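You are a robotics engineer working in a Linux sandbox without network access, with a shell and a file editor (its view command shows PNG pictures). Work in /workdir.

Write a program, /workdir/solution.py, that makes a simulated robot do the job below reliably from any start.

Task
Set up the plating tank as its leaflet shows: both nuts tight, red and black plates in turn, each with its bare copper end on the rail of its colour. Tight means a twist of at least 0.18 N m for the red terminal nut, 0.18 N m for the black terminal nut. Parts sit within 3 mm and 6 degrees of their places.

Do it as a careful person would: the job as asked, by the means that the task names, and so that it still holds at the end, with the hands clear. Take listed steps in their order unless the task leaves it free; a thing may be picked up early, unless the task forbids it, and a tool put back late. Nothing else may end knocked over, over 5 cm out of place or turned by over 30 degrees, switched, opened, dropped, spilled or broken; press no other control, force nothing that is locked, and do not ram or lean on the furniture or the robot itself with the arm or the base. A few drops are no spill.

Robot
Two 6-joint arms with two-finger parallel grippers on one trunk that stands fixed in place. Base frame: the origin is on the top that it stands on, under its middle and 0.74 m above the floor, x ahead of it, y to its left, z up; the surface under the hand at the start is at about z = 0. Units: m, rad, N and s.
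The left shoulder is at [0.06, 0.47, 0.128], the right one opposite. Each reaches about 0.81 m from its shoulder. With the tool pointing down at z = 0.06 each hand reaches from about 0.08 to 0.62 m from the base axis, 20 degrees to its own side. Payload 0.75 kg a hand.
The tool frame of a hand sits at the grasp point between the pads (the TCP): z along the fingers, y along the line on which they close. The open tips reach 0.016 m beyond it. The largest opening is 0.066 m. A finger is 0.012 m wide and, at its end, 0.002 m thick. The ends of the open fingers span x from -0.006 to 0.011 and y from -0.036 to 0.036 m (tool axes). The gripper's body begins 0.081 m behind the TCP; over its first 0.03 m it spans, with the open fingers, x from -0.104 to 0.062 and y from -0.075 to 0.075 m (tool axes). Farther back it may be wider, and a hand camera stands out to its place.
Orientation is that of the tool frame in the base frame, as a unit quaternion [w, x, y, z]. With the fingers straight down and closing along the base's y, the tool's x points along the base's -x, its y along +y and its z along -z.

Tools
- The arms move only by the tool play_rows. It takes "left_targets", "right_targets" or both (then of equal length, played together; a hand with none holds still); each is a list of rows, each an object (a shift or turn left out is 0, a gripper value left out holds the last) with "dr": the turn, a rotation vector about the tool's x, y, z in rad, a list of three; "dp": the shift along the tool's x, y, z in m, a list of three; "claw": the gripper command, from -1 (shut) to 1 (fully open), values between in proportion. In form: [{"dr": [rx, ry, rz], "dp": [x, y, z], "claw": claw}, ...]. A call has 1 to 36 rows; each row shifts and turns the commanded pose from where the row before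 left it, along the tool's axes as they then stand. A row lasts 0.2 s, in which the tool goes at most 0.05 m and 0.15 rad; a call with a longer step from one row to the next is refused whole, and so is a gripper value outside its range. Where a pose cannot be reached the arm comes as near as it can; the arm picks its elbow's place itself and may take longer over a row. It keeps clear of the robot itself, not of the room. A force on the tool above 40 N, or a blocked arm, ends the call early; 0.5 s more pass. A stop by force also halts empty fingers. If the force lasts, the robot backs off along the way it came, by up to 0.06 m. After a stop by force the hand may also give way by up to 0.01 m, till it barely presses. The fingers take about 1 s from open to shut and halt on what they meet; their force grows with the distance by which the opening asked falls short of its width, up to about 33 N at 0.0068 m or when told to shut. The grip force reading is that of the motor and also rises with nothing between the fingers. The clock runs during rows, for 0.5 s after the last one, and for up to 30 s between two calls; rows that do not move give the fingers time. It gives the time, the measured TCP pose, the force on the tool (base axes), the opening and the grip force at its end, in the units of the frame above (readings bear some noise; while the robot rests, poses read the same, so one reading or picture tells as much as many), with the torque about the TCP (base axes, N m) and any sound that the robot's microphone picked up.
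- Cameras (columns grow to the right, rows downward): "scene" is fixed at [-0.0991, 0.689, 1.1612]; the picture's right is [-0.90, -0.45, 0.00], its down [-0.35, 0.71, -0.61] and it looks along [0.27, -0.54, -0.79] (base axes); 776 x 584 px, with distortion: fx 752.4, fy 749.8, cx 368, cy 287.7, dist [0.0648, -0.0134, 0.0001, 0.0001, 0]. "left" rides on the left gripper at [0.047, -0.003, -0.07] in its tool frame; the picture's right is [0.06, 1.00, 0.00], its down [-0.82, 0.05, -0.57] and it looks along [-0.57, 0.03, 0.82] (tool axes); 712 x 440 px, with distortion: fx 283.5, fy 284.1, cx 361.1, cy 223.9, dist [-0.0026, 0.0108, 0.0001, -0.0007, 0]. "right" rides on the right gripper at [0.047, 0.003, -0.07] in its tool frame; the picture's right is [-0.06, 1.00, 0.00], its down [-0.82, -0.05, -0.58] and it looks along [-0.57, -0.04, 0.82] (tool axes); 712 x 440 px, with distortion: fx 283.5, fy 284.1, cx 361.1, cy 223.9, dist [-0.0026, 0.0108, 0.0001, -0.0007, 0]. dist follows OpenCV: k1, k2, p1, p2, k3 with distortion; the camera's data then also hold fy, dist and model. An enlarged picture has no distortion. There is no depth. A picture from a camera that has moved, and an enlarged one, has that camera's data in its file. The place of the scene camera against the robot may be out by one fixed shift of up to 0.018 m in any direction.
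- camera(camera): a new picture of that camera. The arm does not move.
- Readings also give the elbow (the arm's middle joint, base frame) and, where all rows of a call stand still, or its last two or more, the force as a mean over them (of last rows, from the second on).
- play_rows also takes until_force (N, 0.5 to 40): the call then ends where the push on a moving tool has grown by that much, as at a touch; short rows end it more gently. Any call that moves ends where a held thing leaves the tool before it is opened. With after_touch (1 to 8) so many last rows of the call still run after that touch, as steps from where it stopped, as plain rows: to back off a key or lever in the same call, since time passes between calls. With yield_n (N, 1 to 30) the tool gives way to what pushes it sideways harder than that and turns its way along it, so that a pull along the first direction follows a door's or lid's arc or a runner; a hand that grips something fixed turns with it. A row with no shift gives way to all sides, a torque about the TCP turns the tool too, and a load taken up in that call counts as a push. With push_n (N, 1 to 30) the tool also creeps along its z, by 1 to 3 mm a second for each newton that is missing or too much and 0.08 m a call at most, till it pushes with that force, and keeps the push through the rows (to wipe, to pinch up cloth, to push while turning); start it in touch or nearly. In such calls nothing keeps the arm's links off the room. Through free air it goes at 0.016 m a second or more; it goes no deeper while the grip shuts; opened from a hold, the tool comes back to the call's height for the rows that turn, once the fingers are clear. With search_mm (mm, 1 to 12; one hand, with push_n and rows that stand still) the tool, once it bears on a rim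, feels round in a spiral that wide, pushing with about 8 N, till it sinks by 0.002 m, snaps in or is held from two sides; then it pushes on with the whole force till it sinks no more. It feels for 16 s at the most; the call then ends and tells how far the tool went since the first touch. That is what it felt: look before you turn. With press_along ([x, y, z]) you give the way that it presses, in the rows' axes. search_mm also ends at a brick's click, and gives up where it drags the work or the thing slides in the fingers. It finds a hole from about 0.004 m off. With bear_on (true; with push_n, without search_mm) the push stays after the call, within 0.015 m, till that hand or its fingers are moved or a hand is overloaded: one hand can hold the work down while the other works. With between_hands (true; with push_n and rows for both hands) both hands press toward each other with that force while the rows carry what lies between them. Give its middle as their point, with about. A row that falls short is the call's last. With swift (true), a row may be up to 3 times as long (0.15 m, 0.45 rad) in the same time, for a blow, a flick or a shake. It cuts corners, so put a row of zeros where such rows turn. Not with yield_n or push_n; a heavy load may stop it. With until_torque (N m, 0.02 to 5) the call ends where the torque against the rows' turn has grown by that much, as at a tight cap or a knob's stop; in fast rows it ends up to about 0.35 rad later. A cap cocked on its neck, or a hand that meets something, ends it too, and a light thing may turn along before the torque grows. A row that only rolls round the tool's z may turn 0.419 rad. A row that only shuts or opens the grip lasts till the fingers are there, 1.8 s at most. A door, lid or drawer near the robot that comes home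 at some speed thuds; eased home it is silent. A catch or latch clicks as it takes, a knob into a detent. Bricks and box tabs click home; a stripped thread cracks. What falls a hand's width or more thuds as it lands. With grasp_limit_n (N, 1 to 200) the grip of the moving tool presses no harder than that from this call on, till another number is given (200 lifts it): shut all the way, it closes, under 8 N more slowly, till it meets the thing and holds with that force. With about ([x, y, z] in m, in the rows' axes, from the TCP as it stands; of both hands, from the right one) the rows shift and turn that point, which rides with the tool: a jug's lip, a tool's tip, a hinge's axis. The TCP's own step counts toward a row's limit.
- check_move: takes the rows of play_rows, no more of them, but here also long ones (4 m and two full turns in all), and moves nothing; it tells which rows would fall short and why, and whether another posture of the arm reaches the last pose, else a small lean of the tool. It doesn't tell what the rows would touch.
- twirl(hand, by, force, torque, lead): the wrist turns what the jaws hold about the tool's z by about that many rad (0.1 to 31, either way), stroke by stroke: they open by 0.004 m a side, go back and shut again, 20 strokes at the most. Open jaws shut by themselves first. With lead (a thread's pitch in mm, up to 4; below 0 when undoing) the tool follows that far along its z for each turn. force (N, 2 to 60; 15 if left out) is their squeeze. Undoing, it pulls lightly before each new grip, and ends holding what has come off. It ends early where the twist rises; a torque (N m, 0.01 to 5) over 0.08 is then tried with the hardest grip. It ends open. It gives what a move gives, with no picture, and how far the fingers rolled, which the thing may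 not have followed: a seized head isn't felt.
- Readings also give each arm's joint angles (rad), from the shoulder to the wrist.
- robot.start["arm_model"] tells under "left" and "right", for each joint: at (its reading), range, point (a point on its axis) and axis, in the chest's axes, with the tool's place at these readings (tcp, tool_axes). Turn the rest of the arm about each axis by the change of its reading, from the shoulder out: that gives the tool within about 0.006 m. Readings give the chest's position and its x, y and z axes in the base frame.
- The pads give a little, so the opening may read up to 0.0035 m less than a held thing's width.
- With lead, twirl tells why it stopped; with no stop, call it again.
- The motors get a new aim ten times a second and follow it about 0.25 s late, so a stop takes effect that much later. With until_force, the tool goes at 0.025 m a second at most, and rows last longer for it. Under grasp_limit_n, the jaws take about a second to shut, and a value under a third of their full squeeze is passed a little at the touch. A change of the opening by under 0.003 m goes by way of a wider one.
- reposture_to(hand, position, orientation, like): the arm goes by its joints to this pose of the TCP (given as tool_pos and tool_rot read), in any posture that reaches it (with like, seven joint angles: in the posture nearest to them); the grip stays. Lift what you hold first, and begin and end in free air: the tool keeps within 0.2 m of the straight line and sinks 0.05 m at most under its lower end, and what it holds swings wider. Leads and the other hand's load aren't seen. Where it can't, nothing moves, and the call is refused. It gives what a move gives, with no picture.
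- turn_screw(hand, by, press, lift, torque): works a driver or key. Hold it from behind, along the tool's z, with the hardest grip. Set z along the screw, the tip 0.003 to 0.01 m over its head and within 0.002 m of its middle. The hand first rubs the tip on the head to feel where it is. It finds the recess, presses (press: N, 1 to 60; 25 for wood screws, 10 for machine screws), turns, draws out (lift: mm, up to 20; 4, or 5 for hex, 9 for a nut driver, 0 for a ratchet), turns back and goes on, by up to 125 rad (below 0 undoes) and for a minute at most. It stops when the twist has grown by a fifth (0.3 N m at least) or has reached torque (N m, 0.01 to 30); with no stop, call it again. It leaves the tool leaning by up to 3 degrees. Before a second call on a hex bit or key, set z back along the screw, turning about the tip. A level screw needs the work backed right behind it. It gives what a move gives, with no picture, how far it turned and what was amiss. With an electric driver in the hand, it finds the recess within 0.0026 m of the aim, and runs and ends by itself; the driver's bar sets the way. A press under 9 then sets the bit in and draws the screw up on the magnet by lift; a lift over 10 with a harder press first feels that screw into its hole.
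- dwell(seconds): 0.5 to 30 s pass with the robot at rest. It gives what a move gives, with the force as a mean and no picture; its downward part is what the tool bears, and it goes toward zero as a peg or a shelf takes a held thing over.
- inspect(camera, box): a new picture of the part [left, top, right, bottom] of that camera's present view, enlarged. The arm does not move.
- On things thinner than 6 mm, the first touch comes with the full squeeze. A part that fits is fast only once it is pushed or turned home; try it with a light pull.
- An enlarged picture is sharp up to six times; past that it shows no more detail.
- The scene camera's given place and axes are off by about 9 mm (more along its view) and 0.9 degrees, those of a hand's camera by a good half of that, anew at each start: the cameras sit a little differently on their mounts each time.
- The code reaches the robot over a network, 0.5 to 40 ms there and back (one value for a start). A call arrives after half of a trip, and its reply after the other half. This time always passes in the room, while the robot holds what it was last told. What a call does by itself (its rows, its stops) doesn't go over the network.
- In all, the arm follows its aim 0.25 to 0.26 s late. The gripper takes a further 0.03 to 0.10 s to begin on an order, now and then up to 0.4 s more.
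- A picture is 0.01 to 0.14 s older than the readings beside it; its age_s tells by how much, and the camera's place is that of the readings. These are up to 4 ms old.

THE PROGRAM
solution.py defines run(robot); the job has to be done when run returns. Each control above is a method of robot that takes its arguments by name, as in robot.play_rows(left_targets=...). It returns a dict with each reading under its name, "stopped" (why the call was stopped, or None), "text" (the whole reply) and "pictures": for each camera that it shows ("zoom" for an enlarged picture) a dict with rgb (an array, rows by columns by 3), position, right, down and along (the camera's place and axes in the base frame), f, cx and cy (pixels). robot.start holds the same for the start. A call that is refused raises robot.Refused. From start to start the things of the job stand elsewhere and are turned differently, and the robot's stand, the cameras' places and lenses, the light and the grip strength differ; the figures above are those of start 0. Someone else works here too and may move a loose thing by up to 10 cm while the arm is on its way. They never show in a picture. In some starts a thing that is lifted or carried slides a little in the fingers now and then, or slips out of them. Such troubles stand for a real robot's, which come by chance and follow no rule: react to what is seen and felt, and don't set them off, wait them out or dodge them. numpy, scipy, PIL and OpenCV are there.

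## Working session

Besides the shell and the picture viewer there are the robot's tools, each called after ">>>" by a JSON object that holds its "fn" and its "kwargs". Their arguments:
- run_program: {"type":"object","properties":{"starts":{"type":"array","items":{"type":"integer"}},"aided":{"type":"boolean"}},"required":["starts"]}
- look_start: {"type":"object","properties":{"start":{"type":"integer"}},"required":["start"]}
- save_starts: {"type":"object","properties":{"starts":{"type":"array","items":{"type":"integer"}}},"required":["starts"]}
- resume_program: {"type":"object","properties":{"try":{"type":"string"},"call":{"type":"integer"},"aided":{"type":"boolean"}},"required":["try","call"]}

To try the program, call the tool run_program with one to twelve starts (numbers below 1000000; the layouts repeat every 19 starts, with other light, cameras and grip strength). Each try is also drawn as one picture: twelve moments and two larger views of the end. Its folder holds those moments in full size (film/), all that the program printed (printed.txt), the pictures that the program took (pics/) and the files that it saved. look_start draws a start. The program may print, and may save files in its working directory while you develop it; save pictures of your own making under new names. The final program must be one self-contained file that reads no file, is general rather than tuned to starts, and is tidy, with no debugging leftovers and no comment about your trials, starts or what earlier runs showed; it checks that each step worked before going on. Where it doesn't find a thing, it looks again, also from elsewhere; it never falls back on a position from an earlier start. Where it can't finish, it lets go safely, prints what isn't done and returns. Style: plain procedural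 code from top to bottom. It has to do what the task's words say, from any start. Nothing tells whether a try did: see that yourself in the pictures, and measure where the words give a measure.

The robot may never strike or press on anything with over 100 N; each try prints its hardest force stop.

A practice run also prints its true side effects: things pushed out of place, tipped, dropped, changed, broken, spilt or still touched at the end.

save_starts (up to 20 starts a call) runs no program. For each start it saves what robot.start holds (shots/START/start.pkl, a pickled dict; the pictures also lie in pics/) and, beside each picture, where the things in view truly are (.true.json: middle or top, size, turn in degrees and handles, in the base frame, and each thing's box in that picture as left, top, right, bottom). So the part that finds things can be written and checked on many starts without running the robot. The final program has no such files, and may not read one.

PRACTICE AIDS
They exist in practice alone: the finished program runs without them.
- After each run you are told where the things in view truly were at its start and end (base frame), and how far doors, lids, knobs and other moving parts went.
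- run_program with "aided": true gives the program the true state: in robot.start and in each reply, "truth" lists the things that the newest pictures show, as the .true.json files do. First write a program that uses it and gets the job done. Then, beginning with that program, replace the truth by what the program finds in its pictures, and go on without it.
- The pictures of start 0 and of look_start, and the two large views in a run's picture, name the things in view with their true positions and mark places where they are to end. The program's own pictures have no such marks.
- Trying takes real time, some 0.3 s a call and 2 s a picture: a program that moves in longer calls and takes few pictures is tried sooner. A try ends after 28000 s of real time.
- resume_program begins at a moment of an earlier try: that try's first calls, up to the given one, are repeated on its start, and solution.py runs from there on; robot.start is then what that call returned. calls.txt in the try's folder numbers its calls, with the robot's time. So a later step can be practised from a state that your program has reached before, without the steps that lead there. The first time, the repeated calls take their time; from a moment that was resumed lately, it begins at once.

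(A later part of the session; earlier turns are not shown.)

```bash
cd /workdir; cat src/k_steps.py src/m_job.py
```

```text
# ---------------------------------------------------------------- picking and putting

def pinch_frame(grasp):
    return pose(grasp.pinch, grasp.tool[:3, :3])


def play_in_pads(thing, grasp, shift_mm, turn_deg, squared=0.1):
    """The covariance of a held thing that may slide and swivel between the pads, and hardly move across them."""
    frame, spin = adjoint(pinch_frame(grasp)), 1 if thing.kind == 'sparger' else squared
    return frame @ spread(shift_mm * np.array([1, squared, 1]), turn_deg * np.array([squared, 1, spin])) @ frame.T


def take_hold(thing, arm, grasp):
    """Notes a thing as held: the pads have centred and squared it."""
    meant = inv(grasp.tool) @ pinch_frame(grasp)
    free = [1, 0, 1, 0, 1, thing.kind == 'sparger']
    off = between(meant, inv(tool_pose(arm)) @ thing.pose @ pinch_frame(grasp)) * free
    set_pose(thing, meant @ twist(off) @ inv(pinch_frame(grasp)), play_in_pads(thing, grasp, 1.5, 2, 0.3), hand=arm)
    arm.held, arm.grasp = thing, grasp


def better(fit, best):
    """Whether a fit under a looser prior is so much better that the thing must have moved."""
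    if best.surprise > 16:
        return merit(fit) > 0.9 * merit(best)
    return merit(fit) > 1.2 * merit(best) and fit.support > 1.1 * best.support and fit.quality > best.quality + 0.08


def sight_thing(view, thing, doubts, least_quality):
    """Updates a thing from a picture, with the least of these added doubts that lets it fit well.

    Just where it is expected, a smaller share of its outline is proof enough. False if it should show and does not.
    """
    covariance, best = world.covariance, None
    for level, doubt in enumerate(doubts):
        world.covariance = covariance.copy()
        loosen(thing, doubt)
        fit = measure(view, thing, tries=3 * level)
        DEBUG("sight", thing.name, level, fit.quality, fit.seen, fit.support, fit.surprise, (getattr(fit, 'delta', np.zeros(6))*1000).round(1), (np.sqrt(np.diag(fit.covariance))*1000).round())
        if best is None or (better(fit, best) and fit.quality > least_quality):
            best, loosened = fit, world.covariance
        good = best.quality > (0.65 if thing is world.tank else 0.8) and best.surprise < 16
        if good or fit.shown < thing.least_seen / 3:
            break
    found = (best.quality > 0.7 * least_quality and best.seen > thing.least_seen / 3 and merit(best) > 0
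             and not misled(view, thing, best))
    world.covariance = loosened if found else covariance
    if found:
        absorb(best, best.jacobian, best.covariance)
    return found or best.shown < thing.least_seen * (1 if thing is world.tank else 0.5)


def sight_still(view, thing, touched=False):
    """Updates a thing that should be lying still; it is lost if the picture does not show it near its place."""
    doubts, turning = [], {'nut': 4, 'tank': 0.5}.get(thing.kind, 1)
    for shift, turn, tipping in ((0.2, 0.15, 0.02), (2, 1, 0.25), (5, 3, 0.25)):
        scale = np.array([1, 1, 1 if touched else tipping])
        doubts.append(upright_doubt(thing.pose, shift * scale, turn * turning * scale[[2, 2, 0]]))
    if not sight_thing(view, thing, doubts, 0.45):
        thing.pose = None
        raise Trouble(f'the {thing.name} is not where it was')


def note_lost(arm):
    arm.held.pose = arm.held.hand = None
    arm.held = None


def sight_held(view, arm):
    """Updates the held thing, which may have slid in the fingers or out of them."""
    thing, grasp = arm.held, arm.grasp
    if arm.opening < 2 * MM:
        note_lost(arm)
        raise Trouble(f'the {thing.name} has slipped out of the fingers')
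    doubts = [play_in_pads(thing, grasp, *doubt) for doubt in ((0.4, 0.6, 0.2), (2, 4, 0.4), (5, 12, 0.3))]
    if not sight_thing(view, thing, doubts, 0.45):
        raise Trouble(f'the {thing.name} does not show in the fingers as it should')
    slid = between(pinch_frame(grasp), grasp.tool @ thing.pose @ pinch_frame(grasp))
    DEBUG('slid', slid * 1000)
    if norm(slid[:3]) > 5 * MM or norm(slid[3:5]) > 8 * DEG:
        arm.grasp = changed(grasp, tool=inv(thing.pose), final=grasp.final and thing.kind != 'nut')
        raise Trouble(f'the {thing.name} has slid in the fingers')


def over_top(thing, there, tool):
    """How far over a tool pose the fingertips are clear of a thing's top."""
    tips = apply(tool, [(-0.006, 0, 0.016), (0.011, 0, 0.016)])
    return apply(there, thing.shape.corners)[:, 2].max() - tips[:, 2].min() + 0.005


def close_on(thing, arm, grasp):
    """Brings the open fingers round a thing, looking at it on the way down, and shuts them on it."""
    grip(arm, grasp.opening)
    tool = world_pose(thing) @ grasp.tool
    clear = over_top(thing, world_pose(thing), tool)
    travel(arm, column(arm, tool, max(headroom(arm, tool), clear + 0.06))[-1])
    sight_still(take_view(arm), thing)
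    for height in (clear + 0.03, clear):
        descend(arm, world_pose(thing) @ grasp.tool, height, 1.5 * MM)
        sight_still(take_view(arm), thing)
    settle(arm, raised(world_pose(thing) @ grasp.tool, clear), 1 * MM)
    if lower(arm, world_pose(thing) @ grasp.tool, clear) > 3 * MM:
        raise Trouble(f'the fingers were held up over the {thing.name}')
    shut(thing, arm, grasp)


def shut(thing, arm, grasp):
    """Shuts the fingers, which must stop at the thing's width."""
    grip(arm, 0)
    DEBUG('gripped', thing.name, arm.opening * 1000, grasp.width * 1000, between(world_pose(thing) @ grasp.tool, tool_pose(arm)) * 1000, DEV.last[arm.name + '_finger_force'])
    if not -3.5 * MM < arm.opening - grasp.width < 1.5 * MM:
        raise Trouble(f'the fingers did not close on the {thing.name}')


def pick(thing, arm, grasp):
    """Takes a thing up clear of everything and looks at how it sits in the fingers."""
    close_on(thing, arm, grasp)
    thing.pose = thing.origin = world_pose(thing)
    thing.arrived = thing.seated
    if thing.kind == 'plate' and thing.origin[2, 3] < RIM - 5 * MM and tilt_of(thing.origin) < 10 * DEG:
        world.slots.append(thing.origin)
    take_hold(thing, arm, grasp)
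    rise(arm, thing.lift)
    rise(arm, headroom(arm, tool_pose(arm)))
    sight_held(take_view(arm), arm)


def target_of(thing, move):
    return (world.tank.pose @ thing.place if move.spot is None else move.spot) @ move.turn


def tool_for(thing, move):
    return pose(move.nudge) @ target_of(thing, move) @ inv(thing.pose)


def check_aim(move):
    """Looks at the held thing and at what it is to go into."""
    view = take_view(move.arm)
    sight_held(view, move.arm)
    if move.spot is None:
        sight_still(view, world.tank)


def line_up(thing, move, height):
    """Brings the held thing to a height over its target, till a picture shows it in line."""
    for _ in range(4):
        descend(move.arm, tool_for(thing, move), height, 0.6 * MM)
        check_aim(move)
        DEBUG('line_up', thing.name, height * 1000, astray(move.arm, raised(tool_for(thing, move), height)) * 1000)
        if astray(move.arm, raised(tool_for(thing, move), height)) < 0.9 * MM:
            return


def bring(thing, move, carry):
    """Carries the held thing to its target and lowers it till it stands; tells how far over the target that is."""
    arm = move.arm
    entry = thing.entry - move.drop if move.spot is None or thing.kind in STANDS else 4 * MM
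    if carry:
        tool, thing.arrived = tool_for(thing, move), move.spot is None
        travel(arm, column(arm, tool, max(headroom(arm, tool), entry + 0.04))[-1])
        check_aim(move)
        if headroom(arm, tool) > entry + 0.06 or thing.kind == 'nut':
            descend(arm, tool_for(thing, move), entry + 0.025, 2 * MM)
            check_aim(move)
    height = entry + 6 * MM
    line_up(thing, move, height)
    if thing.pause and entry > thing.pause:
        left = lower(arm, raised(tool_for(thing, move), thing.pause), height - thing.pause)
        if left > 3 * MM:
            return left + thing.pause
        height = thing.pause
        line_up(thing, move, height)
    past = 8 * MM if move.spot is not None else 0 if move.drop else thing.past
    return lower(arm, raised(tool_for(thing, move), -past), height + past) - past


def put(thing, move):
    """Lowers the held thing into its target; where it jams, it is lifted and tried again a little to one side."""
    exact, jams = move.spot is None and thing.kind in ('sparger', 'nut'), 0
    for count in range(5):
        move.nudge = rot_z(2.2 * jams) @ [1.2 * MM * (jams > 1), 0, 0]
        left = bring(thing, move, carry=count == 0)
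        aside = norm((world_pose(thing) - pose(move.nudge) @ target_of(thing, move))[:2, 3])
        DEBUG('left', thing.name, left * 1000, between(target_of(thing, move), world_pose(thing)) * 1000)
        if left > (2.5 + 0.4 * count if exact else 5) * MM:
            jams += 1
        elif not exact or aside < (1.3 + 0.25 * count) * MM:
            return
        rise(move.arm, max(thing.entry + 12 * MM - left, 8 * MM))
    raise Trouble(f'the {thing.name} does not go in')


def note_put(thing, move):
    """Notes the held thing as standing where it has been put, and sunk to its seat."""
    move.arm.held = None
    if move.spot is None:
        there, aside = inv(world.tank.pose) @ world_pose(thing), 3 if thing.kind == 'sparger' else 1
        set_pose(thing, raised(there, (thing.place - there)[2, 3]), spread([aside, aside, 1], 1.5), seated=True)
    else:
        set_pose(thing, move.spot, spread(3, 4))


def let_go(thing, arm, grasp):
    """Opens the fingers, takes them up and looks at where the thing has come to rest."""
    grip(arm, grasp.opening)
    rise(arm, max(over_top(thing, world_pose(thing), tool_pose(arm)), 0) + 0.03)
    view = take_view(arm)
    rise(arm, headroom(arm, tool_pose(arm)))
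    if thing.seated:
        sight_still(view, world.tank)
    sight_still(view, thing, touched=True)


# ---------------------------------------------------------------- the job

# The leaflet's steps: the things whose names end so.
STEPS = ['sparger', 'rail', 'nut', 'red plate', 'black plate', 'heater', 'probe', 'thermometer']
# How far (mm) a part may be seen off its place; those that studs and holes locate can only be far off, or not at all.
ALLOWED = {'sparger': 2, 'plate': 2.6, 'rail': 3.5, 'probe': 3.5, 'nut': 4}


def check_place(thing):
    """Notes a thing as set up if it is seen at its place."""
    places = [raised(thing.place, -THREAD * (thing.kind == 'nut')) @ turn for turn in thing.turns]
    place = min(places, key=lambda place: norm(between(place, thing.pose)[3:]))
    off = between(place, thing.pose)
    shift = norm(off[:3] + np.cross(off[3:], thing.shape.corners.mean(0))) / MM
    turn = norm(off[3:5] if thing.round else off[4:] if thing.kind == 'rail' else off[3:]) / DEG
    DEBUG('placed', thing.name, shift, turn, between(thing.place, thing.pose) * 1000)
    # A sparger that is not level has an end on one of the ribs in the tank's floor.
    perched = thing.kind == 'sparger' and tilt_of(thing.pose) > (1 + 0.15 * thing.failures) * DEG
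    if shift > min(ALLOWED[thing.kind] + 0.4 * thing.failures, max(ALLOWED[thing.kind], 3)) or turn > 5 or perched:
        raise Trouble(f'the {thing.name} is {shift:.1f} mm and {turn:.0f} degrees off its place')
    thing.done, thing.pose = True, thing.pose if thing.kind in ('sparger', 'plate') else place
    world.tank.model = tank_shape([part for part in world.things if part.done])


def advance(thing):
    """Takes a thing one move nearer to its place."""
    CHECKPOINT(thing.name)
    move = plan(thing)
    DEBUG('plan', thing.name, move.arm.name, move.grasp.lean, move.grasp.yaw, move.cost, 'direct' if move.spot is None else move.spot[:3, 3] * 1000)
    screwing = thing.kind == 'nut' and move.spot is None
    if screwing:
        move.turn = sweep(thing, move.arm, move.grasp, 0)[0]
    if on_stud(thing):
        centre_on_stud(thing, nut_height(thing), move.turn)
        close_on(thing, move.arm, move.grasp)
    else:
        if not thing.hand:
            pick(thing, move.arm, move.grasp)
        put(thing, move)
        note_put(thing, move)
        thing.idle, thing.turned = [], 0
    if screwing:
        CHECKPOINT(thing.name + ' on stud')
        tighten(thing, move.arm, move.grasp)
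    let_go(thing, move.arm, move.grasp)
    if move.spot is None:
        check_place(thing)


def back_off():
    """Takes both hands up out of the work; fingers that grip something standing open a little first."""
    for arm in world.arms:
        if arm.held and arm.opening < 2 * MM:
            note_lost(arm)
        if headroom(arm, tool_pose(arm)) > 0.01:
            if not arm.held and arm.opening > 2 * MM:
                grip(arm, arm.opening + 6 * MM)
            rise(arm, headroom(arm, tool_pose(arm)))


def attempt(action, *arguments):
    """Does something; after a trouble it says so and backs off. Tells whether all went well."""
    for count, step in enumerate([lambda: action(*arguments)] + [back_off] * 3):
        try:
            step()
            return count == 0
        except Trouble as trouble:
            print(f'Trouble: {trouble}.')
            DEBUG('TROUBLE', str(trouble))
    return False


def next_of(things):
    """Of a step's things, the one in hand, or else the easiest to take."""
    def hardness(thing):
        choices = holds(thing, world_pose(thing), thing.lift, thing.grasps)
        return min(choices[0][0] if choices else 99, 99) // 4 + thing.failures - 20 * world_pose(thing)[2, 3]

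    return next((thing for thing in things if thing.hand), None) or min(things, key=hardness)


def do_step(things):
    """Sets up the things of one step, with a look round whenever one is missing; tells whether that worked."""
    doubtful = False
    for _ in range(12 + 2 * len(things)):
        waiting = [thing for thing in things if not thing.done]
        if not waiting or sum(thing.failures for thing in waiting) > 9:
            break
        if doubtful or any(thing.pose is None for thing in waiting + [world.tank]):
            attempt(survey)
        found = [thing for thing in waiting if thing.pose is not None and world.tank.pose is not None]
        if not found:
            print(f'The {"tank" if world.tank.pose is None else waiting[0].name} is not to be seen.')
            waiting[0].failures += 2
            continue
        if found[0].kind == 'plate' and not any(thing.hand or thing.seated for thing in found):
            share_places(waiting)
        thing = next_of(found)
        failed = not attempt(advance, thing)
        thing.failures += failed
        if failed and thing.hand and thing.failures % 3 == 0:
            empty_hand(thing.hand)
        doubtful = failed and thing.failures > 1 and not thing.hand
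        if doubtful and not thing.seated:
            thing.pose = None
    return all(thing.done for thing in things)


def put_back(arm):
    """Returns what a hand holds to where it was picked up."""
    thing = arm.held
    move = Record(arm=arm, grasp=arm.grasp, turn=np.eye(4), drop=0, spot=thing.origin)
    put(thing, move)
    note_put(thing, move)
    let_go(thing, arm, move.grasp)


def set_down(arm):
    """Lowers what a hand holds by feel onto the roomiest spot of the table, and lets go of it."""
    room = room_on_table(obstacles())[::4, ::4].ravel()
    tools = [(pose(cell + UP * 0.015, pointing(yaw * DEG)), gap)
             for cell, gap in zip(CELLS[::4, ::4].reshape(-1, 3), room) for yaw in (0, 90, 180, 270) if gap > 0.02]
    if not tools:
        raise Trouble(f'there is no room to set the {arm.held.name} down')
    tool = min(tools, key=lambda entry: strain(arm, entry[0], CRUISE) - entry[1] / 0.01)[0]
    travel(arm, column(arm, tool, CRUISE)[-1])
    lower(arm, tool, tool_pose(arm)[2, 3] - tool[2, 3])
    grip(arm, arm.opening + 15 * MM)
    note_lost(arm)
    rise(arm, headroom(arm, tool_pose(arm)))


def empty_hand(arm):
    for way in (put_back, set_down):
        if arm.held:
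            attempt(way, arm)


def run(robot):
    set_up(robot)
    parts = [thing for thing in world.things if thing.grasps]
    for step in STEPS:
        if not do_step([thing for thing in parts if thing.name.rstrip(' 1234').endswith(step)]):
            break
    for arm in world.arms:
        empty_hand(arm)
        attempt(park, arm)
    undone = [thing.name for thing in parts if not thing.done]
    print('Not done: ' + ', '.join(undone) + '.' if undone else 'The tank is set up.')
```

```bash
cd /workdir; cat src/g_setup.py src/j_plan.py; sed -n '/def expect/,$p' src/d_vision.py
```

```text
# ---------------------------------------------------------------- the things and the robot

RIM = 95.5 * MM
TANK_FLOOR = 14 * MM
FINE = range(0, 360, 4)
COARSE = range(0, 360, 15)


def make_rest(height, yaws, rotation=np.eye(3), height_doubt=0.5, tilt_doubt=0.5, odds=1.0, fallen=False):
    """A way to lie: the origin's height (mm), the yaws to try, and how sure height (mm), roll and pitch (degrees) are.

    Ways in which only a fallen thing lies are tried when a thing has been looked for in vain, or has been lifted.
    """
    return Record(height=height * MM, yaws=yaws, rotation=rotation, height_doubt=height_doubt, tilt_doubt=tilt_doubt,
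                  odds=odds, fallen=fallen, level=0)


def make_grasps(pinch, depth, floor, width, gap, yaws, cost=0.0, leans=range(-48, 49, 8), pad=2.5, final=True):
    """Ways to pinch a point of a thing (mm), so far from the fingertips and with these no lower than the floor.

    Those that are not final serve only to bring the thing to where it can be taken better.
    """
    grasps = []
    for lean in leans:
        point = np.array(pinch, float)
        point[2] = max(point[2], floor + depth * np.cos(lean * DEG) + 8.5 * abs(np.sin(lean * DEG)))
        for yaw in yaws:
            rotation = pointing(yaw * DEG, lean * DEG)
            tool = pose((point - rotation @ [pad, 0, 15.9 - depth]) * MM, rotation)
            grasps.append(Record(tool=tool, pinch=point * MM, width=width * MM, opening=(width + 2 * gap) * MM,
                                 lean=lean, yaw=yaw, final=final, cost=cost + min((lean / 25) ** 2, 4)))
    return grasps


# For each kind, in mm: how far it must be lifted to come free; how far over its place it begins to enter, is lined up
# once more, and how far past it it is pressed; how much of its outline a picture must show; how finely it is sought.
LENGTHS = ('lift', 'entry', 'pause', 'past', 'least_seen', 'grain')
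# Then the share of its outline that must fit, and the yaws at which it is the same.
KINDS = {
    'tank': ((0, 0, 0, 0, 200, 6), 0.55, [0]),
    'leaflet': ((0, 0, 0, 0, 150, 10), 0.6, [0]),
    'sparger': ((45, 77, 8, 0.5, 200, 4), 0.45, [0]),
    'rail': ((30, 12.5, 0, 2.5, 150, 4), 0.55, [0, 180]),
    'nut': ((25, 2, 0, 3.5, 35, 3), 0.75, range(0, 360, 15)),
    'plate': ((90, 70, 14, 2, 85, 3.5), 0.4, [0]),
    'probe': ((55, 60, 0, 2, 30, 2), 0.55, range(0, 360, 15)),
}


def add_thing(name, kind, shape, rests, grasps=(), place=(0, 0, 0), yaw=0):
    """Lists a thing with its place (mm, degrees) in the tank's frame.

    Its pose is None while unknown; origin is where it was last picked up; arrived says that it has been over its place.
    """
    first, (lengths, least_quality, like_yaws) = 2 * ARM_STATES + 6 * len(world.things), KINDS[kind]
    thing = Record(name=name, kind=kind, shape=shape, model=shape, rests=rests, grasps=grasps,
                   turns=[pose(rotation=rot_z(like * DEG)) for like in like_yaws], round=len(like_yaws) > 2,
                   place=pose(np.array(place) * MM, rot_z(yaw * DEG)), slot=slice(first, first + 6),
                   pose=None, origin=None, hand=None, seated=False, arrived=False, done=False, failures=0,
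                   idle=[], turned=0, least_quality=least_quality, **dict(zip(LENGTHS, np.array(lengths) * MM)))
    world.things.append(thing)
    return thing


def add_plates():
    rests = [make_rest(83, FINE, height_doubt=1, tilt_doubt=1.5)]
    rests += [make_rest(7, FINE, rot_x(roll * DEG), 6, 6, fallen=True) for roll in (-88, 88)]
    grasps = (make_grasps((0, 0, 19), 8, 9, 7.9, 3.5, (0, 180), 0, range(-32, 49, 8))
              + make_grasps((0, 0, 19), 8, 9, 7.9, 3.5, (0, 180), 14, (-40, -48))
              + make_grasps((0, 0, 19), 8, 9.5, 31.6, 4, (90, 270), 0.5)
              + make_grasps((0, 0, 20), 2, 9.5, 31.6, 4, (90, 270), 12, (-56, -48, 48, 56)))
    for colour, yaw, xs in (('red', 90, (-72, -24, 24, 72)), ('black', -90, (-48, 0, 48))):
        shape = plate_shape(colour)
        for k, x in enumerate(xs):
            add_thing(f'{colour} plate {k + 1}', 'plate', shape, rests, grasps, (x, 0, 5), yaw)


def add_sparger():
    rests = [make_rest(8, FINE, height_doubt=4, tilt_doubt=2)]
    rests += [make_rest(40, FINE, rot_x(roll * DEG), 5, 5, fallen=True) for roll in (-104, 104)]
    grasps = []
    for yaw in COARSE:
        # Held across its length, the sparger has its ring in the camera's view.
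        cost, across = 3 * np.cos(yaw * DEG) ** 2, abs(yaw % 180 - 90) < 40
        grasps += make_grasps((-88, 0, 109), 10, 98, 14, 5, [yaw], cost, range(-16, 49, 8), final=across)
    grasps += make_grasps((-88, 0, 109), 6, 0, 14, 5, (90, 270), 0, np.r_[-112:-55:8, 56:113:8], final=False)
    add_thing('sparger', 'sparger', sparger_shape(), rests, grasps, (0, 0, -79.5))


def add_rails():
    yaws = np.arange(0, 360, 2.4)
    rests = [make_rest(8, yaws, height_doubt=8, tilt_doubt=5),
             make_rest(13, yaws, rot_x(90 * DEG), 8, (0.3, 5), fallen=True)]
    grasps = [grasp for x in (12, -12, 36, -36)
              for grasp in make_grasps((x, 0, 9), 6, 2.5, 13.6, 4, (0, 180), (x / 30) ** 2)]
    grasps += make_grasps((0, 0, 9), 3, 6, 38.8, 2.3, (90, 270), 3, range(-16, 17, 8))
    grasps += make_grasps((0, 0, 9), 2, 2, 38.8, 2.3, (90, 270), 14, (-56, -48, -40, 40, 48, 56))
    grasps += make_grasps((0, 0, 9), 2, 3, 38.8, 2.3, (90, 270), 18, (-80, -72, -64, 64, 72, 80), final=False)
    for colour, y in (('red', 50), ('black', -50)):
        add_thing(f'{colour} rail', 'rail', rail_shape(colour), rests, grasps, (0, y, 0))


def add_probes():
    for name, colour, cap, stem, x, y in (('heater', 'orange', 9.9, 7, -107, 0), ('probe', 'green', 7.9, 5, 107, 18),
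                                          ('thermometer', 'yellow', 7.4, 3, 107, -18)):
        rests = [make_rest(8, [0], height_doubt=1, tilt_doubt=2),
                 make_rest(cap, FINE, rot_y(89 * DEG), 5, 5, fallen=True)]
        # Leaning toward its own side, the camera looks along the stem and sees little of it.
        grasps = (make_grasps((0, 0, 79), 8, 65, 2 * cap, 4, COARSE, 0, range(-48, 9, 8))
                  + make_grasps((0, 0, 79), 8, 65, 2 * cap, 4, COARSE, 8, range(16, 49, 8))
                  + make_grasps((0, 0, 78), 3, 65, 2 * cap, 4, COARSE, 6, (-56, -48)))
        add_thing(name, 'probe', probe_shape(colour, cap, stem), rests, grasps, (x, y, -60))


def add_nuts():
    """A nut stands on its boss, leans on its rim, lies on its side, stands a little askew or lies upside down."""
    rests = [make_rest(3, [0], height_doubt=5), make_rest(6, range(0, 360, 30), rot_y(47 * DEG), 4, 6, 0.9),
             make_rest(15, range(0, 360, 30), rot_y(90 * DEG), 4, 5, 0.9), make_rest(3, [0], np.eye(3), 5, 5, 0.9),
             make_rest(20, [0], rot_y(180 * DEG), 5, 5, 0.8, fallen=True)]
    grasps = (make_grasps((0, 0, 14), 4, 10, 25.6, 4, COARSE, 0, [0], pad=0)
              + make_grasps((0, 0, 14), 4, 9, 25.6, 4, COARSE, 12, [-15, 15])
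              + make_grasps((0, 0, 14), 4, 8, 25.6, 4, COARSE, 16, [-22, 22])
              + make_grasps((0, 0, 11.4), 5, 2, 25.6, 4, COARSE, 0.2, np.r_[-176:0:8, 8:177:8], final=False)
              + make_grasps((0, 0, 15), 2.5, 10, 25.6, 3, range(0, 360, 5), 10, range(-24, 25, 4), final=False))
    for colour, y in (('red', 50), ('black', -50)):
        add_thing(f'{colour} nut', 'nut', nut_shape(colour), rests, grasps, (104, y, 11))


def make_things():
    """Lists the things in the order in which they are sought: the tall and plain ones first."""
    world.things = []
    world.tank = add_thing('tank', 'tank', tank_shape(), [make_rest(95.5, FINE, height_doubt=0.3, tilt_doubt=0.1)])
    add_plates()
    add_sparger()
    add_rails()
    add_probes()
    leaning = make_rest(3, range(-30, 31, 3), rot_y(30 * DEG), 2, 1)
    world.leaflet = add_thing('leaflet', 'leaflet', leaflet_shape(), [leaning])
    add_nuts()


def make_arm(name, side, start):
    arm = Record(name=name, side=side, shoulder=np.array([0.06, 0.47 * side, 0.128]), first=ARM_STATES * (side < 0),
                 offset=np.zeros(6), base=np.eye(4), bias=np.zeros(6), held=None, synced=False)
    arm.q = np.delete(start['arm_model'][name]['at'], 2)
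    arm.aim, arm.opening = arm.q.copy(), start[name + '_gripper_width']
    picture = start['pictures'][name]
    axes = np.array([picture['right'], picture['down'], picture['along']]).T
    arm.eye = inv(chain(arm, arm.q)[0]) @ pose(picture['position'], cv2.Rodrigues(cv2.Rodrigues(axes)[0])[0])
    arm.home = np.array([0, -0.3, 1.4, 0, 1.75, 0])
    return arm


def set_up(robot):
    world.robot, world.random, world.hands, world.bare, world.slots = robot, np.random.default_rng(0), {}, None, []
    world.arms = [make_arm('left', 1, robot.start), make_arm('right', -1, robot.start)]
    make_things()
    trunk = [('grey', lathe(0, 0, [(58, 0), (58, 70)])), ('grey', lathe(0, 0, [(30, 70), (30, 600)], 10))]
    foot = make_shape([('grey', lathe(0, 0, [(100, 0), (100, 15), (60, 50), (60, 130)], 24))], step=10)
    world.stands = [('trunk', make_shape(trunk, step=10), np.eye(4))]
    world.stands += [('foot', foot, pose(arm.shoulder * [1, 1, 0])) for arm in world.arms]
    doubt = np.r_[0.025, 0.02, 0.025, 0.045, 0.04, 0.04, np.repeat([2 * MM, 0.25 * DEG, 4.5 * MM, 0.4 * DEG], 3)]
    world.covariance = np.diag(np.r_[doubt, doubt, np.zeros(6 * len(world.things))] ** 2)


# ---------------------------------------------------------------- planning

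def by_trunk(arm, tool):
    """How near the trunk's axis the arm passes on its way from the shoulder to the wrist."""
    start, way = arm.shoulder[:2], (tool[:3, 3] - HAND * tool[:3, 2] - arm.shoulder)[:2]
    return norm(start + way * np.clip(-(start @ way) / (way @ way), 0, 1))


def strain(arm, tool, height):
    """The cost of a tool pose, and of the same a height over it, for an arm's reach and for its camera's view."""
    low = joints(arm, tool, 0.08) if tool[2, 2] < -0.5 and abs(tool[2, 1]) < 0.25 else None
    high = None if low is None or by_trunk(arm, tool) < 0.115 else joints(arm, raised(tool, height), 0.08)
    if high is None or min(low[2], high[2]) < 0.5:
        return np.inf
    stretch, gaze = max(0.85 - min(low[2], high[2]), 0, low[2] - 2.1), max(0.55 + (tool @ arm.eye)[2, 2], 0)
    return (stretch / 0.3) ** 2 + (gaze / 0.2) ** 2 + 20 * tool[2, 1] ** 2


def crowding(tool, opening, points):
    """The cost of how near the hand comes to the table and to these points."""
    solids = hand_solids(opening)
    room = gaps(solids, tool, points) / MM
    height = np.array([(solid.corners @ tool[2, :3]).min() + tool[2, 3] for solid in solids]) / MM
    tips = min(room[[0, 2]].min(), 12 if height[[0, 2]].min() > -3 else -3)
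    others = np.delete(np.minimum(room, height - 6), [0, 2]).min() - 3
    return sum((max(12 - gap, 0) / 6) ** 2 + 8 * max(1.5 - gap, 0) for gap in (tips, others))


def around(points, there):
    return points[norm(points - there[:3, 3], axis=1) < 0.35]


def holds(thing, there, height, grasps):
    """The holds, each (cost, arm, grasp), for having a thing in hand at a pose and up to a height over it."""
    points, found = around(obstacles(thing), there), {}
    for arm in world.arms:
        for index, grasp in enumerate(grasps):
            tool = there @ grasp.tool
            cost = grasp.cost + strain(arm, tool, height) + thing.failures * world.random.random()
            key = arm.name, grasp.lean if thing.round else index
            limit = found[key][0] if key in found else 50 + 15 * thing.failures
            if cost < limit:
                cost += crowding(tool, grasp.opening, points)
            if cost < limit:
                found[key] = cost, arm, grasp
    return sorted(found.values(), key=lambda hold: hold[0])


def best_move(thing, choices, goal, height, points, limit, slacks=((0, 0),)):
    """Of these holds, the cheapest with which the arm also has the thing at the goal; None if there is none.

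    The slacks, each (degrees, mm), say how far tipped and how far over the goal the thing may be let go.
    """
    points, corners, best = around(points, goal), thing.shape.corners, None
    for cost, arm, grasp in choices:
        for tilt, drop in slacks:
            tipped = twist([0, 0, 0, *grasp.tool[:3, 1] * tilt * DEG])
            tipped = raised(tipped, drop * MM + corners[:, 2].min() - (corners @ tipped[2, :3]).min())
            for turn in thing.turns:
                total, tool = cost + abs(tilt) / 8 + drop / 3, goal @ turn @ tipped @ grasp.tool
                if total < limit:
                    total += strain(arm, tool, height - drop * MM)
                if total < limit:
                    total += crowding(tool, grasp.opening, points)
                if total < limit:
                    best = Record(cost=total, arm=arm, grasp=grasp, turn=turn @ tipped, drop=drop * MM, spot=None)
                    limit = total
    return best


def choices_for(thing, there, height, final):
    """The holds on a thing at a pose, by default where it is; if final, only those fit for its last move."""
    grasps = [grasp for grasp in thing.grasps if grasp.final or not final]
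    if there is None and thing.hand:
        choices = [(0, thing.hand, thing.hand.grasp)] if thing.hand.grasp.final or not final else []
    else:
        choices = holds(thing, world_pose(thing) if there is None else there, height, grasps)
    if final and thing.kind == 'nut':
        strokes = [min(len(longest_stroke(thing, arm, grasp, h)) for h in (0, -THREAD)) for _, arm, grasp in choices]
        choices = [(cost + 100 / stroke - 1, *hold) for (cost, *hold), stroke in zip(choices, strokes) if stroke > 10]
    return sorted(choices, key=lambda hold: hold[0])


def direct_move(thing, choices, place, limit=80):
    slacks = [(0, drop) for drop in ((0, 8, 16, 24) if thing.kind == 'probe' else (0,))]
    return best_move(thing, choices, world.tank.pose @ place, thing.entry + 12 * MM, obstacles(thing), limit, slacks)


def room_on_table(points):
    """For each cell of the table: how far it is from these points and from all that is not bare."""
    bare = world.bare.copy()
    taken = np.rint((points[points[:, 2] < CRUISE] - CELLS[0, 0])[:, :2] / CELL).astype(int)
    bare[tuple(np.clip(taken, 0, np.array(bare.shape) - 1).T)] = False
    return cv2.distanceTransform(np.pad(bare[1:-1, 1:-1], 1).astype('u1'), cv2.DIST_L2, 3) * CELL


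def free_spots(thing, rest, points):
    """Poses in a rest on the bare table, or in the rack's empty slots, each with the room around it."""
    if thing.kind == 'plate':
        return [(1, slot @ pose(rotation=rot_z(yaw))) for slot in world.slots for yaw in (0, np.pi)
                if all(norm(world_pose(other)[:3, 3] - slot[:3, 3]) > 0.015 for other in known_things())]
    room, edges = room_on_table(points), thing.shape.points @ rest.rotation.T
    footprint = np.unique((edges * [1, 1, 0] / CELL / 2).round(), axis=0) * CELL * 2
    middles, spots = CELLS[::3, ::3][room[::3, ::3] > 0] - UP * edges[:, 2].min(), []
    for yaw in np.arange(0, 360, 15 if len(rest.yaws) > 1 else 360) * DEG:
        cells = np.rint((middles[:, None] + footprint @ rot_z(yaw).T - CELLS[0, 0])[..., :2] / CELL).astype(int)
        cells = np.clip(cells, 0, np.array(room.shape) - 1)
        least = room[cells[..., 0], cells[..., 1]].min(1)
        spots += [(gap, pose(middle, rot_z(yaw) @ rest.rotation))
                  for gap, middle in zip(least, middles) if gap > 12 * MM]
    return spots


def relay_move(thing, rest, first, last, limit):
    """The cheapest move with one of the first holds to a spot where one of the last can take the thing; or None."""
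    points, ranked, best = obstacles(thing), [], None
    arms = [[arm for arm in world.arms if any(hold[1] is arm for hold in choices)] for choices in (first, last)]
    for gap, spot in free_spots(thing, rest, points):
        middle = apply(spot, thing.grasps[0].pinch)[:2]
        far = sum((max(min(norm(middle - arm.shoulder[:2]) for arm in able) - 0.47, 0) / 0.04) ** 2 for able in arms)
        cost = (max(0.03 - gap, 0) / 0.01) ** 2 + (max(0.18 - norm(middle), 0) / 0.04) ** 2
        ranked.append((far + cost + 4 * world.random.random(), cost, spot))
    slacks = [(0, 0)]
    if thing.kind == 'nut' and rest is thing.rests[0]:
        slacks += [(-16, 0), (16, 0)]
    if thing.kind in ('sparger', 'rail') and abs(first[0][2].lean) > 50:
        slacks += [(tilt, 0) for tilt in (-20, 20, -35, 35, -50, 50)]
    for _, cost, spot in sorted(ranked, key=lambda entry: entry[0])[:100]:
        move = best_move(thing, first, spot, thing.lift, points, limit - cost - last[0][0] - 1, slacks)
        onward = move and best_move(thing, last, spot, thing.lift, points, limit - cost - move.cost - 1)
        if onward:
            best, limit = move, move.cost + onward.cost + cost
            best.cost, best.spot = limit, spot
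            best.onward = onward  # DEV
    return best


def plan(thing):
    """The next move of a thing: to its place or, where no arm and grasp serve both ends, to a spot on the way."""
    limit = 80 + 20 * thing.failures
    move = direct_move(thing, choices_for(thing, None, thing.lift, final=True), thing.place, limit)
    if move is None or move.cost > 12:
        first = choices_for(thing, None, thing.lift, final=False)
        last = choices_for(thing, world.tank.pose @ thing.place, thing.entry + 12 * MM, final=True)
        if first and last and thing.kind != 'probe':
            move = relay_move(thing, thing.rests[0], first, last, move.cost - 6 if move else limit) or move
        # A tipped nut that cannot be righted where it is, is first laid down as it lies, in the open.
        tipped = thing.kind == 'nut' and tilt_of(world_pose(thing)) > 30 * DEG
        if first and last and tipped and (move is None or thing.origin is None):
            righting = [(grasp.cost + 8, arm, grasp) for arm in world.arms for grasp in thing.grasps
                        if abs(grasp.lean) <= 48 and grasp.lean % 8 == 0 and grasp.yaw == 0]
            righting.sort(key=lambda hold: hold[0])
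            for rest in thing.rests[1:3]:
                move = relay_move(thing, rest, first, righting, move.cost - 6 if move else limit) or move
    if move is None:
        raise Trouble(f'no arm can bring the {thing.name} to its place')
    return move


def share_places(plates):
    """Gives like plates their places so that as many as possible are within the reach of one arm."""
    places = [plate.place for plate in plates]
    costs = np.full((len(plates), len(plates)), 100.0)
    for row, plate in enumerate(plates):
        choices = [] if plate.pose is None else holds(plate, world_pose(plate), plate.lift, plate.grasps)
        for col, place in enumerate(places):
            move = direct_move(plate, choices, place)
            costs[row, col] = move.cost if move else 100
    for row, col in zip(*linear_sum_assignment(costs ** 2)):
        plates[row].place = places[col]


def expect(view, thing):
    """A thing's pose in the camera's frame, its Jacobian over the filter's state and its covariance.

    With no thing, these are the fingers'.
    """
    arm = view.arm
    jacobian = np.zeros((6, len(world.covariance)))
    if thing is None:
        placed = inv(arm.eye)
    elif thing.hand is arm:
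        placed = inv(arm.eye) @ thing.pose
    else:
        placed = inv(camera_pose(view)) @ world_pose(thing)
        to_thing = -adjoint(inv(world_pose(thing)) @ arm.base)
        jacobian[:, arm.first:arm.first + 6] = to_thing @ chain(arm, view.q + arm.offset)[1]
        jacobian[:, arm.first + 6:arm.first + 12] = to_thing @ adjoint(pose(arm.shoulder))
        if thing.seated:
            jacobian[:, world.tank.slot] = adjoint(inv(thing.pose))
    jacobian[:, arm.first + 12:arm.first + 18] = -adjoint(inv(placed))
    if thing is not None:
        jacobian[:, thing.slot] = np.eye(6)
    doubt, distance = jacobian @ world.covariance @ jacobian.T, norm(placed[:3, 3])
    doubt += 0.01 * np.diag(np.diag(doubt)) + spread(0.15 + 6 * distance ** 2, 0.05 + 0.5 * distance)
    return placed, jacobian, doubt


def absorb(fit, jacobian, covariance):
    """Takes a fit into the filter."""
    link = world.covariance @ jacobian.T
    change = link @ np.linalg.solve(covariance, fit.delta)
    gain = fit.information @ inv(np.eye(6) + covariance @ fit.information)
    world.covariance -= link @ (gain + gain.T) @ link.T / 2
    for arm in world.arms:
        offset, base, eye = change[arm.first:arm.first + ARM_STATES].reshape(3, 6)
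        arm.offset = arm.offset + offset
        arm.base = arm.base @ pose(arm.shoulder) @ twist(base) @ pose(-arm.shoulder)
        arm.eye = arm.eye @ twist(eye)
    for thing in world.things:
        if thing.pose is not None:
            thing.pose = thing.pose @ twist(change[thing.slot])
```

```bash
cd /workdir; cat z_dev.py; cat sv.py | head -50; cat z_e8.py; cat z_res.py; cat z_e19.py; ls runs | tail -30 | tr '\n' ' '; ls runs/038_start216 runs/038_start216/st | head -30 | tr '\n' ' '; nproc; grep -l "survey" t*.py | tr '\n' ' '
```

```text
import pickle, time, os, copy
np.set_printoptions(precision=4, suppress=True, linewidth=200)
LOGF=None; DEV=Record(calls=0,t=0,pics=0)
def DEBUG(tag,*a):
    global LOGF
    if LOGF is None: LOGF=open('debug.txt','w',buffering=1)
    print(tag,*[(np.round(x,2) if np.ndim(x)==0 else np.round(x,1)) if not isinstance(x,str) else x for x in a],file=LOGF)
class Counter:
    def __init__(s,r): s.r=r; s.start=r.start; s.Refused=r.Refused
    def __getattr__(s,n):
        def call(**k):
            out=getattr(s.r,n)(**k); DEV.calls+=1; DEV.t=out.get('t',DEV.t); DEV.last=out
            if out.get('stopped'): DEBUG('STOP',n,DEV.calls,out['text'][:300])
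            return out
        return call
def STATE():
    ix=lambda x,L: None if x is None else [x is y for y in L].index(True)
    return dict(cov=world.covariance.astype('f8'),slots=list(world.slots),stands=[(k,s.corners,m) for k,s,m in world.stands[3:]],
      things=[dict(pose=t.pose,hand=ix(t.hand,world.arms),seated=t.seated,done=t.done,place=t.place,origin=t.origin,failures=t.failures,arrived=t.arrived,idle=list(t.idle),turned=t.turned) for t in world.things],
      arms=[{k:(ix(v,world.things) if k=='held' else v) for k,v in vars(a).items()} for a in world.arms],bare=None if world.bare is None else np.packbits(world.bare),calls=DEV.calls)
def RESTORE(S):
    world.covariance=S['cov'].copy(); world.slots=list(S['slots']); world.stands=world.stands[:3]+[(k,make_shape([('white',c/MM)]),m) for k,c,m in S['stands']]
    world.bare=None if S['bare'] is None else np.unpackbits(S['bare'])[:CELLS[...,0].size].reshape(CELLS.shape[:2])>0
    for t,d in zip(world.things,S['things']):
        vars(t).update(d); t.hand=None if d['hand'] is None else world.arms[d['hand']]
    for a,d in zip(world.arms,S['arms']):
        vars(a).update(d); a.held=None if d['held'] is None else world.things[d['held']]
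    DEV.calls=S['calls']; key=tuple(t.name for t in world.things if t.done)
    if key!=getattr(world,'mkey',None) or True: world.tank.model=tank_shape([t for t in world.things if t.done]); world.mkey=key
def CHECKPOINT(name):
    DEBUG('=====',name,'call',DEV.calls,'t',DEV.t,'cpu',time.process_time()); os.makedirs('st',exist_ok=True); pickle.dump(STATE(),open(f'st/c{DEV.calls}.pkl','wb'))
_take_view=take_view
def take_view(arm,crop=WIDE_BOX):
    v=_take_view(arm,crop); DEV.pics+=1; os.makedirs('st',exist_ok=True); DEBUG('view',DEV.pics,arm.name,'call',DEV.calls,tool_pose(arm)[:3,3]*1000)
    pickle.dump(dict(S=STATE(),arm=arm.name,q=v.q,opening=arm.opening,f=v.f,c=v.centre,png=cv2.imencode('.png',v.image.astype('u1'))[1]),open(f'st/v{DEV.pics}.pkl','wb'))
    return v
DEBUG_IF=bool
# python sv.py run n1 n2 ... : overlays (green = estimate after this view, magenta = before)
from off import *
import off
_dbg=DEBUG; exec(open('/workdir/z_dev.py').read().split('_take_view=')[0],vars(off)); off.DEBUG=_dbg
from off import STATE,RESTORE
_start=None
def rundir(r): return r if '/' in r else sorted(glob.glob(f'/workdir/runs/*_start{r}'))[-1]
def fresh():
    global _start
    _start=_start or pickle.load(open('/workdir/shots/0/start.pkl','rb')); set_up(Record(start=_start))
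def loadv(r,n,after=False):
    d=rundir(r); D=pickle.load(open(f'{d}/st/v{n}.pkl','rb'))
    if not hasattr(world,'arms'): fresh()
    RESTORE(D['S']); arm=world.arms[D['arm']=='right']
    return mkview(arm,D['q'],D['opening'],cv2.imdecode(D['png'],1),D['f'],D['c'])
def loadc(r,n):
    if not hasattr(world,'arms'): fresh()
    RESTORE(pickle.load(open(f'{rundir(r)}/st/c{n}.pkl','rb')))
def named(n): return [t for t in world.things if t.name==n][0]
if __name__=='__main__':
    ims=[]; r=None; z=1; cols=2
    for a in sys.argv[1:]:
        if a.startswith('s'): r=a[1:]; continue
        if a.startswith('runs'): r=a; continue
        if a.startswith('z'): z=float(a[1:]); continue
        if a.startswith('c'): cols=int(a[1:]); continue
        v=loadv(r,int(a)); im=overlay(v,known_things(),z=z); cv2.putText(im,f'{r[-6:]}:{a}',(5,18),0,.6,(0,255,255),2); ims.append(im)
    h,w=max(i.shape[0] for i in ims),max(i.shape[1] for i in ims)
    sheet([cv2.copyMakeBorder(i,0,h-i.shape[0],0,w-i.shape[1],0) for i in ims],cols=min(cols,len(ims)))
_run=run
def run(robot):
    _run(Counter(robot)); DEBUG('END','t',DEV.t,'cpu',time.process_time())
    for arm in world.arms:
        if not arm.held and world.tank.pose is not None:
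            attempt(grip,arm,WIDE_OPEN); attempt(view_of,arm,world.tank.pose[:3,3],0.3); attempt(park,arm)
def resume(robot,run,f):
    c=Counter(robot); c.start=pickle.load(open('/workdir/shots/0/start.pkl','rb')); set_up(c)
    S=pickle.load(open(f'/workdir/runs/{run}/st/{f}.pkl','rb')); RESTORE(S.get('S',S)); take_in(robot.start); DEV.last=robot.start
    return {t.name:t for t in world.things}
def rd(arm,tag):
    r=DEV.last; n=arm.name
    DEBUG(tag,'t',r['t'],'q5',arm.q[5],'lag',(arm.q[5]-arm.aim[5])*1000,'tool',(inv(world.tank.pose)@tool_pose(arm))[:3,3]*1000,'F',np.array(r[n+'_wrist_force']),'Tz',r[n+'_torque'][2]*1000,'w',arm.opening*1000,'gf',r[n+'_finger_force'],str(r.get('stopped')),*[l for l in r['text'].split('\n') if 'sound' in l or 'hear' in l])
def truth_off(name):
    try:
        g=lambda n:[t for t in DEV.last['truth'] if n in t['name']][0]
        t,n=g('tank'),g(name)
        return ' '.join(map(str,[t['centre'],t['yaw'],t['foot_top_z'],n['centre'],n['yaw'],n['tilt']]))
    except Exception as e: return '-'
def look(nut,arm,tag):
    F=np.array(DEV.last.get(arm.name+'_wrist_force',[0])); snd=[l for l in DEV.last['text'].split('\n') if 'sound' in l or 'hear' in l]
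    v=take_view(arm); cov=world.covariance.copy(); loosen(world.tank,spread(2,.3)); ft=measure(v,world.tank,tries=0); loosen(nut,spread(.5,2)); fn=measure(v,nut); world.covariance=cov
    rel=inv(ft.placed@nut.place)@fn.placed; rd_=inv(world.tank.pose@nut.place)@world_pose(nut)
    DEBUG('LOOK',tag,'read',rd_[:3,3]*1000,'seen',rel[:3,3]*1000,'tilt',tilt_of(rel)/DEG,'q',ft.quality,fn.quality,'true',truth_off(nut.name.split()[0]+' terminal'),'F',F,*snd)
def run(robot):
    T=resume(robot,'038_start215','v74'); nut=T['black nut']; arm=world.arms[0]; grasp=arm.grasp
    S=pickle.load(open('/workdir/runs/038_start215/st/c484.pkl','rb')); arm.aim=S['arms'][0]['aim']; arm.bias=S['arms'][0]['bias']

    def tug(hs):
        tool=tool_pose(arm)
        for h in hs:
            follow(arm,[joints_for(arm,raised(tool,h*MM))],gain=0); DEBUG('WIG',h,(tool_pose(arm)-tool)[:3,3]*1000); look(nut,arm,'')
    move=Record(arm=arm,grasp=grasp,turn=sweep(nut,arm,grasp,0)[0],spot=None,drop=0)
    look(nut,arm,'as was'); tug((2,4,6))
    rise(arm,0.004); move.nudge=world.tank.pose[:3,:3]@[0.3*MM,-.5*MM,0]
    left=bring(nut,move,False); look(nut,arm,'put')
    turn,path=sweep(nut,arm,grasp,0); path=path+arm.q-path[0]
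    follow_stroke(arm,path[:11]); look(nut,arm,'40 deg'); tug((2,4,6,0))
    path=path+arm.q-path[10]; follow_stroke(arm,path[10:41]); look(nut,arm,'160 deg'); tug((2,4,6,8,0))
    path=path+arm.q-path[40]; follow_stroke(arm,path[40:]); look(nut,arm,'end'); tug((5,0))
034_start209 034_start210 034_start211 034_start212 034_start213 035_start208 036_start0 036_start18 036_start3 036_start7 037_start0 037_start18 037_start3 037_start7 038_start214 038_start215 038_start216 038_start217 038_start218 038_start219 038_start220 038_start221 038_start222 038_start223 038_start224 038_start225 039_start215 040_start215 041_start215 042_start215 runs/038_start216: calls.txt debug.txt film film.png pics printed.txt solution.py st  runs/038_start216/st: c112.pkl c145.pkl c283.pkl c36.pkl c361.pkl c522.pkl c556.pkl c672.pkl c70.pkl c701.pkl c889.pkl v1.pkl v10.pkl v100.pkl v101.pkl v102.pkl v103.pkl v104.pkl v105.pkl 2
t11.py t13.py t14.py t16.py t17.py t30.py 
```

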